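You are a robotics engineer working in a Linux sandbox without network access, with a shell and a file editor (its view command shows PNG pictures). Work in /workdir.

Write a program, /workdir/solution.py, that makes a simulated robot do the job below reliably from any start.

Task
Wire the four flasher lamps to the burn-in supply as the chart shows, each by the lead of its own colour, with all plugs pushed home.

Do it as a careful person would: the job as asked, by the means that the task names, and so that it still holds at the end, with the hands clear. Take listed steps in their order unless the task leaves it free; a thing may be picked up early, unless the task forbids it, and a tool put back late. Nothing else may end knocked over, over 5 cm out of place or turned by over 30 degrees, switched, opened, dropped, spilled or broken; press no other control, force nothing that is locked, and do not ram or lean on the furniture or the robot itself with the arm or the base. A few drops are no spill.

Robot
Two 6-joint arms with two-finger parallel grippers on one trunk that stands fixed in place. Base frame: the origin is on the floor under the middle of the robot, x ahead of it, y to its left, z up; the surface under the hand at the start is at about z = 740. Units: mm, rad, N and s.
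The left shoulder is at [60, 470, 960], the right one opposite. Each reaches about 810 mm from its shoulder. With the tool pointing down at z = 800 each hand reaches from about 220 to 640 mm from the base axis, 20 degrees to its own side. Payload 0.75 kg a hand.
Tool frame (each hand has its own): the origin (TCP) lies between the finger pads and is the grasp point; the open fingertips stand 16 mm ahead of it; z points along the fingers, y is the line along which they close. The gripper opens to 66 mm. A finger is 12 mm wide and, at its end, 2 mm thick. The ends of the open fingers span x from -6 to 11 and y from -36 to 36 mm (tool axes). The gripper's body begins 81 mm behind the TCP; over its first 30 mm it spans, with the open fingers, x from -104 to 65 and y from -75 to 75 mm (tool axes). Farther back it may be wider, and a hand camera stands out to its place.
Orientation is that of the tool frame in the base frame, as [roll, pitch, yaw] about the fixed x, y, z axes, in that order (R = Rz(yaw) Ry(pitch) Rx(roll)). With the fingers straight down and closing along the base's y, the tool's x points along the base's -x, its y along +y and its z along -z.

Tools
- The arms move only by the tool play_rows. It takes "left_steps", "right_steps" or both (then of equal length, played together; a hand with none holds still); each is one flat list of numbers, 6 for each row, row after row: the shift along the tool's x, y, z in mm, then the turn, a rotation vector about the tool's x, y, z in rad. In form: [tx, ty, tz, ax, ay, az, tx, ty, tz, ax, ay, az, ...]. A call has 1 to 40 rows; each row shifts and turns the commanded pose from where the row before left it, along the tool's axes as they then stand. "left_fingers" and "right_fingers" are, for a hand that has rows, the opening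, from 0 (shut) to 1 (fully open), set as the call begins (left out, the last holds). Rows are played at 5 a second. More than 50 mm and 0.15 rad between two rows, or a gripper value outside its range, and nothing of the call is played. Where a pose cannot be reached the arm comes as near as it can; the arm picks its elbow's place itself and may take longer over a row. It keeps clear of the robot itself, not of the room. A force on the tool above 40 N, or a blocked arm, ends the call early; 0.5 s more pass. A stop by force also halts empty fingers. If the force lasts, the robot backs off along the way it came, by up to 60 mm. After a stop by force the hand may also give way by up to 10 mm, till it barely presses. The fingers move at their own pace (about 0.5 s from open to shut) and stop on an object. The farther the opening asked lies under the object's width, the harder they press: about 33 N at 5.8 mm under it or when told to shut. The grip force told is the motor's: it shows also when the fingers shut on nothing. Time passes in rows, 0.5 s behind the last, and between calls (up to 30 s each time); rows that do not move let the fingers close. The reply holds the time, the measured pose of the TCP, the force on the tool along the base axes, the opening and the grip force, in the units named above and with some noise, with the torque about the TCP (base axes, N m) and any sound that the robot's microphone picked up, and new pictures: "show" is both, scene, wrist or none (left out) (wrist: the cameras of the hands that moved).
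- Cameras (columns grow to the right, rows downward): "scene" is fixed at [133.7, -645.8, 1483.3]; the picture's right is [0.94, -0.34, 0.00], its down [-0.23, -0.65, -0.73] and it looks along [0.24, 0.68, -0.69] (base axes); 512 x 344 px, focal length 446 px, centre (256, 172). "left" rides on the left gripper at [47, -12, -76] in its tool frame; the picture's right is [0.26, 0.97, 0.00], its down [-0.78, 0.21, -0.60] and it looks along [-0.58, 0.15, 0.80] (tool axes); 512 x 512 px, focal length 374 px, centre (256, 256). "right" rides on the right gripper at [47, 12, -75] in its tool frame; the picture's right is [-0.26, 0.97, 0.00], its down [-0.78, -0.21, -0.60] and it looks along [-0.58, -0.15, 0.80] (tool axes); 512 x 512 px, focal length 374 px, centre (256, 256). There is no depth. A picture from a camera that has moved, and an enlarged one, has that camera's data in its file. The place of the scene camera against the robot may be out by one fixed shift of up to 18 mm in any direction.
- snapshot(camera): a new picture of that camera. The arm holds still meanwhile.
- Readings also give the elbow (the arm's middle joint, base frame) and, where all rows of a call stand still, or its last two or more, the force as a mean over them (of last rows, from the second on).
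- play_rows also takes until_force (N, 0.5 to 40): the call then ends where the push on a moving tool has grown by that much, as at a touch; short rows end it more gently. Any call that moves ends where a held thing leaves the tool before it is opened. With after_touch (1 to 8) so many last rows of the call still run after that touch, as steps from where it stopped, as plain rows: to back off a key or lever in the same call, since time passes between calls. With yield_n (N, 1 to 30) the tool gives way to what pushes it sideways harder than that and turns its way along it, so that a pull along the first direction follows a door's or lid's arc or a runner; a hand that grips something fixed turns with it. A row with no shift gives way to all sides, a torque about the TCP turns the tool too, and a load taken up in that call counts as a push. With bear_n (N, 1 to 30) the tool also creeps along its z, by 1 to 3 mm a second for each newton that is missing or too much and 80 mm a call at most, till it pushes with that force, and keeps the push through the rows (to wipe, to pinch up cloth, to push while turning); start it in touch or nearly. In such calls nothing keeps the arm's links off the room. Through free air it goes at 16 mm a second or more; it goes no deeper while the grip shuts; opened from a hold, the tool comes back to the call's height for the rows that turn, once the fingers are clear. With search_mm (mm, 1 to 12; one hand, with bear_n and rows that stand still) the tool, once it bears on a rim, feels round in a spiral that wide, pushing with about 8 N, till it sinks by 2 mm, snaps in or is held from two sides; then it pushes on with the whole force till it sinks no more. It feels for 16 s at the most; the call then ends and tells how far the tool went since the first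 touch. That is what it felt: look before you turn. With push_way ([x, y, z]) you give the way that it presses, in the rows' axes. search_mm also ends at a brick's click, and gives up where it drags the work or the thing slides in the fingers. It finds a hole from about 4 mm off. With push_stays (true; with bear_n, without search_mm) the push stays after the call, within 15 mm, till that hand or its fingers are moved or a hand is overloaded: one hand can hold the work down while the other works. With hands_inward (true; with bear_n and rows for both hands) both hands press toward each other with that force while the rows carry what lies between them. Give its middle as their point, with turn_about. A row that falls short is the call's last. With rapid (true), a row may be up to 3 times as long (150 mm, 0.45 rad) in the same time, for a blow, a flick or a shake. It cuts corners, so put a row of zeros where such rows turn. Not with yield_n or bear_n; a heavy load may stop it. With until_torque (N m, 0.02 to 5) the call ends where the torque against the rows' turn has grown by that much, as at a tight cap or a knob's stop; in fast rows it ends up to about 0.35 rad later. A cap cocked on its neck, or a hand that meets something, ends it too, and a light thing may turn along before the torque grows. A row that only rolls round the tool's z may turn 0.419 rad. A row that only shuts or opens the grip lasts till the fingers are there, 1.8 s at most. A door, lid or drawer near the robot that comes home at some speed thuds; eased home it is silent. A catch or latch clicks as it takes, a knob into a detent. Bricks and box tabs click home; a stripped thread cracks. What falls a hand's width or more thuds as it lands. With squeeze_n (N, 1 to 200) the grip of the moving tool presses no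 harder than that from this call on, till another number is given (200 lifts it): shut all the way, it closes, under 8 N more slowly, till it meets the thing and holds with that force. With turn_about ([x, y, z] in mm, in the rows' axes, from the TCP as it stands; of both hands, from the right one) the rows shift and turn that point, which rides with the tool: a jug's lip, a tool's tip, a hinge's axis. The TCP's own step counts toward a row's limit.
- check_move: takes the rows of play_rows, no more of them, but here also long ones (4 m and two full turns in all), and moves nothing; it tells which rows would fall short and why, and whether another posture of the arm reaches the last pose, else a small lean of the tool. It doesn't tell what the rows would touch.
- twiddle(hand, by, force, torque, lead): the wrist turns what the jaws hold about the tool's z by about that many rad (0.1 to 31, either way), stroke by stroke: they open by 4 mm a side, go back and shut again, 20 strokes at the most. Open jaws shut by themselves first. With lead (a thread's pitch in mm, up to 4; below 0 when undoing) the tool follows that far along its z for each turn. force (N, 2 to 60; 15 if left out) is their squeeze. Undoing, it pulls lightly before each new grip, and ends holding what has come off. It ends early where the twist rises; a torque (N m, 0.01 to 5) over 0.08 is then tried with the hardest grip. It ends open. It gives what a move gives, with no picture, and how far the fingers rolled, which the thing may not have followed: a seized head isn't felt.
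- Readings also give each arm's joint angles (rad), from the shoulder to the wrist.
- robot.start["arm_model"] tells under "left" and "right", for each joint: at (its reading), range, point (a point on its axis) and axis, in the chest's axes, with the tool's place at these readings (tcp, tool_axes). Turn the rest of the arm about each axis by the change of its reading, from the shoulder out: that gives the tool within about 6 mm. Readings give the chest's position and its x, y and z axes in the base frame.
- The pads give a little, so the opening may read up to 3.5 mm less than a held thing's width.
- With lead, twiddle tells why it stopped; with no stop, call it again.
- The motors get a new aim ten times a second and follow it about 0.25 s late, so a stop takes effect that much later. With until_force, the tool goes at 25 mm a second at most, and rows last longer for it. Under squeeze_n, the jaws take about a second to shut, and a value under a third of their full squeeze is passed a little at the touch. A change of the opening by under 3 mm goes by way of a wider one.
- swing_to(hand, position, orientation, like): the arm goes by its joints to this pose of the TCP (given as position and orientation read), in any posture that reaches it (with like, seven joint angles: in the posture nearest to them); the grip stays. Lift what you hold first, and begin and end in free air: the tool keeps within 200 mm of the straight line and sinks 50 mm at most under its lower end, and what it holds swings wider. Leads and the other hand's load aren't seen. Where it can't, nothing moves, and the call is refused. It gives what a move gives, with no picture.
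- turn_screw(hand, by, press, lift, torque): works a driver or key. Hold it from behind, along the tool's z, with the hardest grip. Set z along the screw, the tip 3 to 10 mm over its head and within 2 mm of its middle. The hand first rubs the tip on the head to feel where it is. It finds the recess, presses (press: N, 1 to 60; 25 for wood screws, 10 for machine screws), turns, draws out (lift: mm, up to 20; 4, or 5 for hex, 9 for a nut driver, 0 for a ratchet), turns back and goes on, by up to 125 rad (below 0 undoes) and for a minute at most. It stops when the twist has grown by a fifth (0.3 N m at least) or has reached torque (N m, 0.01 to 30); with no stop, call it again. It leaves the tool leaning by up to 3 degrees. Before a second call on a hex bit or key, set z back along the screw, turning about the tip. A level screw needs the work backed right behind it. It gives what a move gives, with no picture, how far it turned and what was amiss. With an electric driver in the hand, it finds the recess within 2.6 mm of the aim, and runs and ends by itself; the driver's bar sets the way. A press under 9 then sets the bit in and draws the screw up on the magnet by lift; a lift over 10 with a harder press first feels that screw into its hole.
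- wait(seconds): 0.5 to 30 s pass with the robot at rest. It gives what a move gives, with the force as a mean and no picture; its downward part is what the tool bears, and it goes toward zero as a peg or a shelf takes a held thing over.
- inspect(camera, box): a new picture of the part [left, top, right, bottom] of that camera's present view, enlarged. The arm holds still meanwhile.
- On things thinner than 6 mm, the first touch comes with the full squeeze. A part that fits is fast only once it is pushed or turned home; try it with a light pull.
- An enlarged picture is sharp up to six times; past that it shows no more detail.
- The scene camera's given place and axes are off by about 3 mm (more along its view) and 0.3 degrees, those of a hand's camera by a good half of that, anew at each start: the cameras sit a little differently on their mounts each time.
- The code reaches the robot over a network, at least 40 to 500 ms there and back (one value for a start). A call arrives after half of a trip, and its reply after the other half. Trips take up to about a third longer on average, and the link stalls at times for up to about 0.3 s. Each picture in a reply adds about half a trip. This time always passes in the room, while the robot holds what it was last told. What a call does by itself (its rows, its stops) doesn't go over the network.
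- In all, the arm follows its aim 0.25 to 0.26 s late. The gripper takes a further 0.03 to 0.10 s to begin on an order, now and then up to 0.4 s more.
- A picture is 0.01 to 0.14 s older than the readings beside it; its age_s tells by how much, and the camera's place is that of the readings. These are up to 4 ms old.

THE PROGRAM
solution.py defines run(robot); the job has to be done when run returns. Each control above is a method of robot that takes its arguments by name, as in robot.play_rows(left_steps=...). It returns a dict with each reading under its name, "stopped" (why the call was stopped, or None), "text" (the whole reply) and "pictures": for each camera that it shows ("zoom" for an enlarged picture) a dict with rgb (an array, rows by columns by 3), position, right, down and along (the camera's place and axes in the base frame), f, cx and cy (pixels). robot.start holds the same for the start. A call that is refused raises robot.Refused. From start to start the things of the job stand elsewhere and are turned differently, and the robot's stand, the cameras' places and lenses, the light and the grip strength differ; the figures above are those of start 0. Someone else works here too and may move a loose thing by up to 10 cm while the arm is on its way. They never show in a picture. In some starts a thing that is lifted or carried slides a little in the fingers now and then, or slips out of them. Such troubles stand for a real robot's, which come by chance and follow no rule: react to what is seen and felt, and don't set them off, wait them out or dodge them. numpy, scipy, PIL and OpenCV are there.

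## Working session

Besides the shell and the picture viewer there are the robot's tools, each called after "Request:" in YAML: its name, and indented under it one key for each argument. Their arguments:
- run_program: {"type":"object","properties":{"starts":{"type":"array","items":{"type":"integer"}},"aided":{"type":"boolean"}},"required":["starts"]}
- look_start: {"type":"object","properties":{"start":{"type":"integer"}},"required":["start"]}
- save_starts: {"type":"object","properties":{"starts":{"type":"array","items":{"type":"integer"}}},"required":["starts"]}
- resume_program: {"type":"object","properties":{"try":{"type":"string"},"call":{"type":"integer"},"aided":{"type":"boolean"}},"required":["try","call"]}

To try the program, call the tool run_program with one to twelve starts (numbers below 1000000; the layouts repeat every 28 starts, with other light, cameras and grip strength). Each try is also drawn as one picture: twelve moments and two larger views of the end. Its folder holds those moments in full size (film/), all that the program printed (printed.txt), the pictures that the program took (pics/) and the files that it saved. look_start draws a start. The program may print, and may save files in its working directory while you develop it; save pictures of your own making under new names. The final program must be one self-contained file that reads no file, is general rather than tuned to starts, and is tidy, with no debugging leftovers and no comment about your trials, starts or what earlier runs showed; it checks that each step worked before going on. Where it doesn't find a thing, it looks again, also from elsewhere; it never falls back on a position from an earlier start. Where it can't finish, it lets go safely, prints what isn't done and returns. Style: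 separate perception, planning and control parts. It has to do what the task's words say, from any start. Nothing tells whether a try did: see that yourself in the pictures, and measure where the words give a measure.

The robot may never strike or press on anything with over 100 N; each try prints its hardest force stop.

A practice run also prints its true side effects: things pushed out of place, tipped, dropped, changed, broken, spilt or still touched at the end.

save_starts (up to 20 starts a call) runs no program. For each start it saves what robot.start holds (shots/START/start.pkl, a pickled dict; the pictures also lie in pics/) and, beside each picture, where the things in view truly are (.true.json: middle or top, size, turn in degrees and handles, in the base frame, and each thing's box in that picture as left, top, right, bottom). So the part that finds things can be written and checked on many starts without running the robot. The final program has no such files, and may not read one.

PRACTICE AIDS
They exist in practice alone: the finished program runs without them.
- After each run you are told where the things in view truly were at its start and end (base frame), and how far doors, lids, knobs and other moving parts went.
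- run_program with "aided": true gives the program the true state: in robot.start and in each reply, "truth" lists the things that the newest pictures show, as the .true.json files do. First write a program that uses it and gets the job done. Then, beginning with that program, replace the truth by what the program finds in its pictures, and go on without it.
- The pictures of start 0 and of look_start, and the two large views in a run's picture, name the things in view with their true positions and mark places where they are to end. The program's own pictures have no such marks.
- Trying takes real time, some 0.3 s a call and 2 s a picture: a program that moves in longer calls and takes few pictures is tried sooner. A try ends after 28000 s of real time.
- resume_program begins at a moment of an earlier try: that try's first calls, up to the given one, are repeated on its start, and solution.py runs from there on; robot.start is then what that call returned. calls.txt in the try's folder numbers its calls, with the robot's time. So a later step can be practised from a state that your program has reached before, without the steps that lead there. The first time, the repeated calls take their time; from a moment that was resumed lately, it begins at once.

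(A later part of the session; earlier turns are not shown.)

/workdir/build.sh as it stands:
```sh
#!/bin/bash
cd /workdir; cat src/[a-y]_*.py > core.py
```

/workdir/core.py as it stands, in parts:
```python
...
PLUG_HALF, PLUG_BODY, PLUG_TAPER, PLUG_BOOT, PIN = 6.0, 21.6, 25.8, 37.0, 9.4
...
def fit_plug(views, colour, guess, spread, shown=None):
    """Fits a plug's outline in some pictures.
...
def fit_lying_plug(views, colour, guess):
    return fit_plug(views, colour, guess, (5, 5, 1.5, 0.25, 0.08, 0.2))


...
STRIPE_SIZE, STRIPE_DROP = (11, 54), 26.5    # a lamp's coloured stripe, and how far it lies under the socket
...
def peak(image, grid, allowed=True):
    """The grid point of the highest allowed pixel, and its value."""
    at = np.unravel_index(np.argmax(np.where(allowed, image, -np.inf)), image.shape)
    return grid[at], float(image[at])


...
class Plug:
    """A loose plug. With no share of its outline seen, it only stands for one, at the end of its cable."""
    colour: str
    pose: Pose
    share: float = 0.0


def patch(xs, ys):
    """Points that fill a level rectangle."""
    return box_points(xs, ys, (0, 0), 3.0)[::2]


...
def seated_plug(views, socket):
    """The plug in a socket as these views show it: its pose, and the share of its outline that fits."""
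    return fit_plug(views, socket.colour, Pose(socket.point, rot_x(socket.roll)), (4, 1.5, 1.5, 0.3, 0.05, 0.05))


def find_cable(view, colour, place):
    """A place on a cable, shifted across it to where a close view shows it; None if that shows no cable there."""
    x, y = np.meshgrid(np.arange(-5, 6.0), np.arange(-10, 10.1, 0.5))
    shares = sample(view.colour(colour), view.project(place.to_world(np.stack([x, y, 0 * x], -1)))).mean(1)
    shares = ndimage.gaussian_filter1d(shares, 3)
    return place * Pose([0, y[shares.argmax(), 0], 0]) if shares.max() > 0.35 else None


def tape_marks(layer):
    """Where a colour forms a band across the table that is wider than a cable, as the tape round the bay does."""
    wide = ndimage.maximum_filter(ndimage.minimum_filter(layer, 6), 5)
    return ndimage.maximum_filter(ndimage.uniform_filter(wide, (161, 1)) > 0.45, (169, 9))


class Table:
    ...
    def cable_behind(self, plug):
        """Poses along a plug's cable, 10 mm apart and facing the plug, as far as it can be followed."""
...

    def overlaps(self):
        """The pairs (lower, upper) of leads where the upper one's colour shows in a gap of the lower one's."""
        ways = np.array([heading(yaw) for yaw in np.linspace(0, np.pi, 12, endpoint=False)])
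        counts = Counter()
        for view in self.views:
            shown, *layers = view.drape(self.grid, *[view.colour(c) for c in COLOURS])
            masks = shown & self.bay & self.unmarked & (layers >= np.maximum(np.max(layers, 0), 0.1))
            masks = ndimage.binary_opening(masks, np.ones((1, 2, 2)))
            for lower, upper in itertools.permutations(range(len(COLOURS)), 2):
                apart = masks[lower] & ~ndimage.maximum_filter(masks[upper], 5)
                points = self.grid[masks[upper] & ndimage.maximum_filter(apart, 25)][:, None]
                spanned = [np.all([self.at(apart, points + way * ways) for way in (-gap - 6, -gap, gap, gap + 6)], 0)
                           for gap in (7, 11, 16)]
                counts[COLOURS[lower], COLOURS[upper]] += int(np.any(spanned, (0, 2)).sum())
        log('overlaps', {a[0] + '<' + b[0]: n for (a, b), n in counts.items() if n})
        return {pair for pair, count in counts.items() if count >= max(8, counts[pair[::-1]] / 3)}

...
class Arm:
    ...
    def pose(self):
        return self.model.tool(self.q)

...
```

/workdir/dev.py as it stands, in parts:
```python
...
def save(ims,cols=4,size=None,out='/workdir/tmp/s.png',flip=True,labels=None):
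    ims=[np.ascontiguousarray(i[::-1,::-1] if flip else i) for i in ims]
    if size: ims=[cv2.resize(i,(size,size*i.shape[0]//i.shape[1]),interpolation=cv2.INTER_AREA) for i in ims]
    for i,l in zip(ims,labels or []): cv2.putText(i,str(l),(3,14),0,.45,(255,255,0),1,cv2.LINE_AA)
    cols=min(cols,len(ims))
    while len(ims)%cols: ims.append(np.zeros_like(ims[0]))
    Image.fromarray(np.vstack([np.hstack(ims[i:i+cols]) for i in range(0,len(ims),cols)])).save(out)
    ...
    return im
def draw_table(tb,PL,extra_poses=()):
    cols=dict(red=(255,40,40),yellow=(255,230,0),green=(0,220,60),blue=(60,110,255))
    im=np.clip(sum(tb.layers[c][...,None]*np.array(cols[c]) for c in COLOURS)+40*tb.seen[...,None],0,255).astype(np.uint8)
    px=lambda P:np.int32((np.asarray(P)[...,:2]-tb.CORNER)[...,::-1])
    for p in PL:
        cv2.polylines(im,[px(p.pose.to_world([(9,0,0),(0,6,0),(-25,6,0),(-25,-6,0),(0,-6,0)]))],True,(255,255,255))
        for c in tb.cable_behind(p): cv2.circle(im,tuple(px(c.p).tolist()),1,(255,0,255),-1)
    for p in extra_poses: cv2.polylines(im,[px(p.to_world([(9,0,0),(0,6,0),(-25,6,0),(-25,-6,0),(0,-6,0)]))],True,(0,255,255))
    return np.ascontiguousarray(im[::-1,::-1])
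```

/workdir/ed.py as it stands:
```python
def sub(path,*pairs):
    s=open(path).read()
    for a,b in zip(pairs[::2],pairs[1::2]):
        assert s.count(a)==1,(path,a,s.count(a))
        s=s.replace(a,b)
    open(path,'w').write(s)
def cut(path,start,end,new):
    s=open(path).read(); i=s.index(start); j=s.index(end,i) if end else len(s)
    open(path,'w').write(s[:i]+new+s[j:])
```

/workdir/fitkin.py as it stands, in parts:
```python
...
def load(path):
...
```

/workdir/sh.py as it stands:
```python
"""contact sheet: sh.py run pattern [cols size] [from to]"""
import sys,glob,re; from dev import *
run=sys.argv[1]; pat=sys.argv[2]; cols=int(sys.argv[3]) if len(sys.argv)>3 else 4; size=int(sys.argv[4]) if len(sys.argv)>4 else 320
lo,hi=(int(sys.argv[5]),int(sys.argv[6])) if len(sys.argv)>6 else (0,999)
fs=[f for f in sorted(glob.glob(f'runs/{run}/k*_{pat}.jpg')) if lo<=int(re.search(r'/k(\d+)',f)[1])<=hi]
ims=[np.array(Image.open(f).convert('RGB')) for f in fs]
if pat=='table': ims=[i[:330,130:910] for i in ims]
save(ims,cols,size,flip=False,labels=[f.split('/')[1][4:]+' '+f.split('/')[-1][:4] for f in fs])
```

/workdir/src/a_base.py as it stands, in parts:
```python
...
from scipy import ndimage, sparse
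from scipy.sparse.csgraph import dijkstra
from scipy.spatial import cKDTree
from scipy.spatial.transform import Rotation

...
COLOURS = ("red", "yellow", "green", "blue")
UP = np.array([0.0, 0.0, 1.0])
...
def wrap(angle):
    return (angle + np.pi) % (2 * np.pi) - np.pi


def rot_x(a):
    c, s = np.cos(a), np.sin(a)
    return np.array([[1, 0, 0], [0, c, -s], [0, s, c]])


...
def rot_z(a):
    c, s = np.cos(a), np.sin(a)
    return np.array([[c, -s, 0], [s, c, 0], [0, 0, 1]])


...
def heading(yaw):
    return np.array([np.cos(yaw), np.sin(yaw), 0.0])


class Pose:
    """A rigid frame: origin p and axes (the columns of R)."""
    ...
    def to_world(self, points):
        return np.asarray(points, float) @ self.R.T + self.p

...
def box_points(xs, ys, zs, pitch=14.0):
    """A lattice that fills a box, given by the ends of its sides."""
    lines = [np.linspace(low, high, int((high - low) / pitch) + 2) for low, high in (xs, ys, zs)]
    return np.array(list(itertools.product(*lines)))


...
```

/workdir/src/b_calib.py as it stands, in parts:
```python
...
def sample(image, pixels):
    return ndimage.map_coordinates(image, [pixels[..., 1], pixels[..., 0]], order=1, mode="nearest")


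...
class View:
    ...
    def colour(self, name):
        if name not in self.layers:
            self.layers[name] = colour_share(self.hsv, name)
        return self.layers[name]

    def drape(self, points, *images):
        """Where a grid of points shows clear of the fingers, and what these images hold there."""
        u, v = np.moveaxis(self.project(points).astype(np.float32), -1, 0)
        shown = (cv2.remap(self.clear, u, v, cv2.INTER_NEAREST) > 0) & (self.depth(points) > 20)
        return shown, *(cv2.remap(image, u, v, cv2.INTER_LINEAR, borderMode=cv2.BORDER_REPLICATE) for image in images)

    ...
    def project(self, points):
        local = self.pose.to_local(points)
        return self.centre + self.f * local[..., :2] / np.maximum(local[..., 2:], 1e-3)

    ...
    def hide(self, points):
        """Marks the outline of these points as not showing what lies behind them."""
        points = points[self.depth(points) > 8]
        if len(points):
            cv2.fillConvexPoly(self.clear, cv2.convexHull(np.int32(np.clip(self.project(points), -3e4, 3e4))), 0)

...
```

```bash
cd /workdir; cat > src/f_table.py <<'E'
# ======================================================================================
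# Perception: the leads on the table
# ======================================================================================

CABLE_LENGTH = 400.0    # from boot to boot
CABLE_STEP = 8.0


@dataclass(eq=False)
class Plug:
    """A loose plug. With no share of its outline seen, it only stands for one, at the end of its cable."""
    colour: str
    pose: Pose
    share: float = 0.0
    cable: np.ndarray = None    # points along its cable from the boot on, a step apart


def patch(xs, ys):
    """Points that fill a level rectangle."""
    return box_points(xs, ys, (0, 0), 2.5)[::2]


def both_sides(xs, ys):
    return np.vstack([patch(xs, ys), patch(xs, ys) * [1, -1, 1]])


def carve(views, grid, slack):
    """For each colour, how surely a grid's points lie in that lead, and how many views tell.

    A view tells nothing of a point that it sees through another lead. The leads are taken as wider by slack pixels.
    """
    logs, votes = 0.0, 0
    for view in views:
        shares = [np.minimum(cv2.dilate(view.colour(c), np.ones((slack + 1, slack + 1))) / 0.6, 1) for c in COLOURS]
        near = [cv2.dilate(share, np.ones((3, 3))) for share in shares]
        shown, *images = view.drape(grid, *shares, *near)
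        shares, near = np.split(np.array(images), 2)
        tells = shown & (near > near.max(0) - 0.5)
        logs, votes = logs + tells * np.log(shares + np.float32(0.05)), votes + tells
    return np.exp(logs / np.maximum(votes, 1)) * (votes > 0), votes


def shows_plug(views, socket):
    """From 0 to 1, how surely a plug of its colour stands in a socket; 0.5 where the views don't tell."""
    shares, votes = carve(views, (socket.point + patch((-20, -8), (-2, 2)))[None], 0)
    k = COLOURS.index(socket.colour)
    return float(np.where(votes[k] >= 2, shares[k], 0.5).mean())


def seated_plug(views, socket):
    """The plug in a socket as these views show it: its pose, and the share of its outline that fits."""
    return fit_plug(views, socket.colour, Pose(socket.point, rot_x(socket.roll)), (4, 1.5, 1.5, 0.3, 0.05, 0.05))


def find_cable(view, colour, place):
    """A place on a cable, shifted across it to where a close view shows it; None if that shows no cable there."""
    x, y = np.meshgrid(np.arange(-5, 6.0), np.arange(-7, 7.1, 0.5))
    shares = sample(view.colour(colour), view.project(place.to_world(np.stack([x, y, 0 * x], -1)))).mean(1)
    shares = ndimage.gaussian_filter1d(shares, 3, mode="constant") - 0.02 * np.abs(y[:, 0])
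    return place * Pose([0, y[shares.argmax(), 0], 0]) if shares.max() > 0.35 else None


def tape_marks(layer):
    """Where a colour forms a band across the table that is wider than a cable, as the tape round the bay does."""
    wide = ndimage.grey_opening(layer, 4)
    return ndimage.maximum_filter(ndimage.uniform_filter(wide, (81, 1)) > 0.5, (89, 7))


class Table:
    """The room over the table in the bench frame, carved into the cells that each lead fills."""

    CORNER, CELL, SIZE = np.array([-350, -420, 2]), np.array([2, 2, 4]), (174, 420, 15)

    def __init__(self, views, sockets):
        self.views = views
        for view, socket in itertools.product(views, sockets):
            if socket.filled:
                view.hide(socket.point + box_points((-PLUG_BOOT, 0), (-7.5, 7.5), (-7.5, 7.5)))
            if socket.kind == "lamp":
                view.hide(socket.point + box_points((0, 0), (-30, 30), (-STRIPE_DROP - 8, -STRIPE_DROP + 8)))
        cells = np.moveaxis(np.indices(self.SIZE), 0, -1) * self.CELL + self.CORNER
        self.grid = cells[:, :, 0] + (PLUG_HALF - self.CORNER[2]) * UP
        self.bay = (self.grid[..., 0] < -12) & (np.abs(self.grid[..., 1]) < 360)
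        layers, votes = carve(views, self.grid, 0)
        self.unmarked = np.array([~tape_marks(layer) for layer in layers])
        self.layers = dict(zip(COLOURS, layers * self.unmarked))
        shares, told = (part.reshape(-1, *self.SIZE) for part in carve(views, cells.reshape(self.SIZE[0], -1, 3), 1))
        known = (told >= np.where(cells[..., 2] < 8, 1, 2)) & self.unmarked[..., None]
        self.support = dict(zip(COLOURS, np.where(known, np.clip(2 * shares - 0.6, 0, 1), 0.4)))
        filled = known & (shares > 0.6)
        self.low, self.high = filled[..., :4].any(-1), filled[..., 4:].any(-1)
        self.seen = votes.max(0) >= 2
        free = self.seen & self.unmarked.all(0) & ~filled.any((0, -1))
        self.room = ndimage.distance_transform_edt(free) * self.CELL[0]

    def at(self, image, points):
        """What a plan or a volume holds at these points."""
        cells = np.clip(np.rint((points - self.CORNER) / self.CELL).astype(int), 0, np.array(self.SIZE) - 1)
        return image[tuple(np.moveaxis(cells, -1, 0)[:image.ndim])]

    def plug_guesses(self, colour):
        """Poses where a block of this colour has a thin tail, and bare table ahead and at a side or both."""
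        layer = self.layers[colour]
        middles = self.grid[(ndimage.uniform_filter(layer, 4) > 0.55) & (np.abs(self.grid[..., 1]) < 380)]
        body, tail, ahead = patch((-10, 10), (-4, 4)), patch((-32, -14), (-1, 1)), patch((17, 22), (-4, 4))
        flank = np.vstack([patch((-10, 10), (10, 13)), patch((-30, -22), (6, 9))])
        yaws, scores = np.linspace(-np.pi, np.pi, 36, endpoint=False), []
        for yaw in yaws:
            in_body, in_tail, *spilt = (self.at(layer, middles[:, None] + part @ rot_z(yaw).T).mean(1)
                                        for part in (body, tail, ahead, flank, flank * [1, -1, 1]))
            scores.append(0.7 * in_body + 0.3 * in_tail - np.array([0.1, 0.7, 0.3]) @ np.sort(spilt, 0))
        scores = np.array(scores)
        for _ in range(6):
            if scores.size == 0 or scores.max() < 0.45:
                return
            turn, place = np.unravel_index(scores.argmax(), scores.shape)
            yield Pose(middles[place] + 12 * heading(yaws[turn]), rot_z(yaws[turn]))
            alike = np.cos(yaws - yaws[turn]) > -0.5
            offsets = (middles - middles[place]) @ rot_z(yaws[turn])
            scores[np.ix_(alike, (np.abs(offsets[:, 0]) < 20) & (np.abs(offsets[:, 1]) < 9))] = 0

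    def surest(self, colour, guesses, others):
        """The plugs that fit at these guesses, the surest first, but for those that lie where the others do."""
        fits = [Plug(colour, *fit_lying_plug(self.views, colour, guess)) for guess in guesses]
        found, spine = [], patch((-PLUG_TAPER, 0), (0, 0))
        for plug in sorted(fits, key=lambda fit: -fit.share):
            apart = [np.linalg.norm(other.pose.to_world(spine)[:, None] - plug.pose.to_world(spine), axis=2).min()
                     for other in found + others if other.colour == colour]
            if plug.share > 0.45 and min(apart, default=np.inf) > 8:
                found.append(plug)
        return found

    def follow(self, colour, start, yaws, length):
        """The likeliest way of a lead from a point, setting out in one of these headings: a beam search.

        The way gains by running through that lead's cells, once, and loses by bending.
        """
        turns, rises = (axis.ravel() for axis in np.meshgrid(np.linspace(-0.8, 0.8, 9), (-4.0, -2.0, 0.0, 2.0, 4.0)))
        runs, bends = np.sqrt(CABLE_STEP ** 2 - rises ** 2), 0.7 * turns ** 2 + 0.005 * rises ** 2
        yaws = np.array(yaws, float)
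        ways, scores = np.tile(start, (len(yaws), 1, 1)), np.zeros(len(yaws))
        for _ in range(int(length / CABLE_STEP)):
            onward = yaws[:, None] + turns
            steps = np.stack([runs * np.cos(onward), runs * np.sin(onward), rises + 0 * onward], -1)
            ends = ways[:, -1:] + steps
            gain = sum(self.at(self.support[colour], ends - k * steps / 3) for k in range(3)) / 3
            again = (np.linalg.norm(ends[:, :, None, :2] - ways[:, None, :-2, :2], axis=-1) < 5).any(-1)
            total = (scores[:, None] + gain * (1 - 0.7 * again) - bends - 0.002 * ends[..., 2]
                     - 9 * ((ends[..., 2] < 0) | (ends[..., 0] > 0))).ravel()
            order = np.argsort(-total)[:3000]
            states = np.c_[ends.reshape(-1, 3) / [3, 3, 5], wrap(onward.ravel()) / 0.35][order]
            best = order[np.sort(np.unique(np.rint(states), axis=0, return_index=True)[1])[:250]]
            ways = np.concatenate([ways[best // len(turns)], ends.reshape(-1, 1, 3)[best]], 1)
            yaws, scores = onward.ravel()[best], total[best]
        return ways[0]

    def far_end(self, colour, start, yaws):
        """A lead's way from a point as far as it shows, and the pose of a plug that would end there."""
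        way = self.follow(colour, start, yaws, CABLE_LENGTH + PLUG_BOOT + CABLE_STEP)
        way = way[:np.argmax(np.cumsum(self.at(self.support[colour], way) - 0.3)) + 1]
        x, y, _ = way[-1] - way[max(-4, -len(way))]
        return way, Pose([*way[-1, :2], PLUG_HALF], rot_z(np.arctan2(y, x)))

    def hidden_plug(self, colour, other_end, others):
        """The plug at the end of the cable that comes from the pose other_end, or a stand-in for it; or None."""
        if other_end is None:
            start, yaws = peak(ndimage.uniform_filter(self.layers[colour], 3), self.grid, self.bay)[0], np.arange(12) / 2
        else:
            start, yaws = other_end.to_world([-PLUG_BOOT, 0, 0]), [other_end.yaw + np.pi]
        way, end = self.far_end(colour, start, yaws)
        if len(way) < 20:
            return None
        plug, *_ = self.surest(colour, [end * Pose([x, 0, 0]) for x in (-12, -4, 4)], others) + [Plug(colour, end)]
        plug.cable = way[::-1][round(PLUG_BOOT / CABLE_STEP):]
        return plug

    def plugs(self, colour, seated, phantoms):
        """The loose plugs of the lead that is in these sockets, leaving out those known as phantoms."""
        found = self.surest(colour, self.plug_guesses(colour), phantoms)[:2 - len(seated)]
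        for plug in found:
            boot = plug.pose.to_world([-PLUG_BOOT, 0, 0])
            plug.cable = self.follow(colour, boot, [plug.pose.yaw + np.pi], CABLE_LENGTH - 2 * CABLE_STEP)
        for _ in range(2 - len(seated) - len(found)):
            ends = [Pose(socket.point) for socket in seated] + [plug.pose for plug in found]
            found += filter(None, [self.hidden_plug(colour, ends[0] if ends else None, found + phantoms)])
        return found

    def overlaps(self):
        """The pairs (lower, upper) of leads where the upper one's colour shows in a gap of the lower one's."""
        ways = np.array([heading(yaw) for yaw in np.linspace(0, np.pi, 12, endpoint=False)])
        counts = Counter()
        for view in self.views:
            shown, *layers = view.drape(self.grid, *[view.colour(c) for c in COLOURS])
            masks = shown & self.bay & self.unmarked & (layers >= np.maximum(np.max(layers, 0), 0.2))
            for lower, upper in itertools.permutations(range(len(COLOURS)), 2):
                apart = masks[lower] & ~ndimage.maximum_filter(masks[upper], 3)
                meet = ndimage.maximum_filter(self.low[upper] | self.high[upper], 3) & ndimage.maximum_filter(apart, 13)
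                points = self.grid[masks[upper] & meet][:, None]
                spanned = [np.all([self.at(apart, points + way * ways) for way in (-gap - 6, -gap, gap, gap + 6)], 0)
                           for gap in (7, 11, 16)]
                counts[COLOURS[lower], COLOURS[upper]] += int(np.any(spanned, (0, 2)).sum())
        log('overlaps', {a[0] + '<' + b[0]: n for (a, b), n in counts.items() if n})
        return {pair for pair, count in counts.items() if count >= max(len(self.views), counts[pair[::-1]] / 3)}

    def hindrance(self, colour, place, half):
        """From 0 to 1, how much other cable lies across a place on a lead, beside it, and in the air above it.

        half is half the lead's width there.
        """
        others = [c != colour for c in COLOURS]
        zones = ((self.low[others], patch((-9, 9), (-half, half)), 3),
                 (self.low, both_sides((-9, 9), (half + 5, half + 9)), 4),
                 (self.high[others], patch((-14, 14), (-18, 18)), 6))
        return np.array([min(1.0, gain * self.at(plans.any(0), place.to_world(zone)).mean())
                         for plans, zone, gain in zones])
E
python - <<'E'
from ed import *
sub('dev.py',"""    px=lambda P:np.int32((np.asarray(P)[...,:2]-tb.CORNER)[...,::-1])
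    for p in PL:
        cv2.polylines(im,[px(p.pose.to_world([(9,0,0),(0,6,0),(-25,6,0),(-25,-6,0),(0,-6,0)]))],True,(255,255,255))
        for c in tb.cable_behind(p): cv2.circle(im,tuple(px(c.p).tolist()),1,(255,0,255),-1)
""","""    im=cv2.resize(im,None,fx=2,fy=2,interpolation=cv2.INTER_NEAREST)
    px=lambda P:np.int32((np.asarray(P)[...,:2]-tb.CORNER[:2]+1)[...,::-1])
    for p in PL:
        cv2.polylines(im,[px(p.pose.to_world([(9,0,0),(0,6,0),(-25,6,0),(-25,-6,0),(0,-6,0)]))],True,(255,255,255) if p.share else (255,0,255))
        for c in p.cable[:None if not p.share or FULL else 16]: cv2.circle(im,tuple(px(c).tolist()),1,(255,255,255) if c[2]<9 else (255,0,255),-1)
""","sum(tb.layers[c][...,None]*np.array(cols[c]) for c in COLOURS)+40*tb.seen[...,None]","sum(np.maximum(tb.low[k],.5*tb.high[k])[...,None]*np.array(cols[c]) for k,c in enumerate(COLOURS))+40*(tb.seen&tb.unmarked.all(0))[...,None]",
"def draw_table(","FULL=False\ndef draw_table(")
sub('sh.py',"i[:330,130:910]","i[:300,50:790]")
sub('src/a_base.py',"from scipy.sparse.csgraph import dijkstra\nfrom scipy.spatial import cKDTree\n","")
E
./build.sh; cat > t_tab.py <<'E'
import dev,core; from dev import *
core.log=lambda *a:print(*a)
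dev.FULL=True
ims=[];lab=[]
for a in sys.argv[1:]:
    run,k=a.split(':'); views,sockets,pl=pickle.load(open(f'runs/{run}/k{int(k):03d}_table.pkl','rb'))
    t=time.time(); tb=Table(views,sockets); t1=time.time()-t
    P=[p for c in COLOURS for p in tb.plugs(c,[s for s in sockets if s.colour==c and s.filled],[])]
    print(a,len(views),round(t1,1),round(time.time()-t,1),' '.join(f'{p.colour[0]}({p.pose.p[0]:.0f},{p.pose.p[1]:.0f},{p.pose.yaw*57.3:.0f}|{p.share:.2f})' for p in P)); tb.overlaps()
    ims.append(draw_table(tb,P)[:300,50:790]); lab.append(a)
save(ims,2,flip=False,labels=lab)
E
python t_tab.py 019_start18:1 019_start18:13 019_start18:31 019_start18:46 019_start18:60 019_start14:27 019_start14:38 019_start11:21
```

```text
019_start18:1 2 0.5 5.2 r(-60,-68,129|0.93) r(-94,-96,129|0.92) y(-10,73,-75|1.00) y(-57,88,104|0.73) g(-125,55,125|0.91) g(-161,32,124|0.89) b(-203,30,-106|0.79) b(-245,41,-105|0.70)
overlaps {'g<y': 2}
019_start18:13 6 0.9 5.7 r(-137,-39,-119|0.99) y(-96,26,-32|0.78) y(-186,43,-161|0.77) g(-165,28,137|0.58) g(-152,33,132|0.45) b(-204,28,-104|0.97) b(-247,39,-104|0.94)
overlaps {'r<y': 1, 'g<r': 73, 'g<y': 2}
019_start18:31 2 0.4 3.7 r(-95,-54,-95|0.79) g(-123,289,74|0.99) g(-184,-28,-102|0.95) b(-204,29,-91|0.98) b(-246,39,-104|0.96)
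overlaps {'r<y': 16, 'r<g': 13, 'y<r': 5, 'g<r': 5}
019_start18:46 2 0.3 3.4 r(-26,84,73|0.57) g(-140,308,53|1.00) g(-182,-24,-83|0.94) b(-246,40,-98|0.95) b(-205,28,-91|0.87)
overlaps {'r<y': 1, 'r<g': 1, 'g<b': 3, 'b<r': 2, 'b<g': 8}
019_start18:60 6 0.8 1.7 r(-11,110,66|0.81)
overlaps {'r<y': 20, 'r<g': 3, 'y<r': 7, 'y<g': 32, 'y<b': 43, 'g<r': 28, 'g<b': 16}
019_start14:27 2 0.3 2.1 r(-147,21,72|0.64) b(-129,137,-60|0.91) b(-213,90,-70|0.90)
overlaps {'r<y': 39, 'r<g': 4, 'y<r': 2, 'y<g': 6, 'g<y': 1}
019_start14:38 6 0.8 3.6 y(-135,64,-14|0.50) y(-549,-43,177|0.00) b(-218,87,-77|0.91) b(-129,135,-61|0.83)
overlaps {'r<y': 4, 'r<g': 28, 'r<b': 2, 'y<r': 51, 'y<g': 90, 'g<y': 3, 'b<r': 32}
019_start11:21 2 0.4 2.9 y(-71,117,-107|0.91) y(-128,-46,-130|0.72) g(-181,-63,77|0.91) g(-224,-54,77|0.90)
overlaps {'r<y': 1, 'y<r': 7, 'b<r': 2, 'b<y': 2}
```

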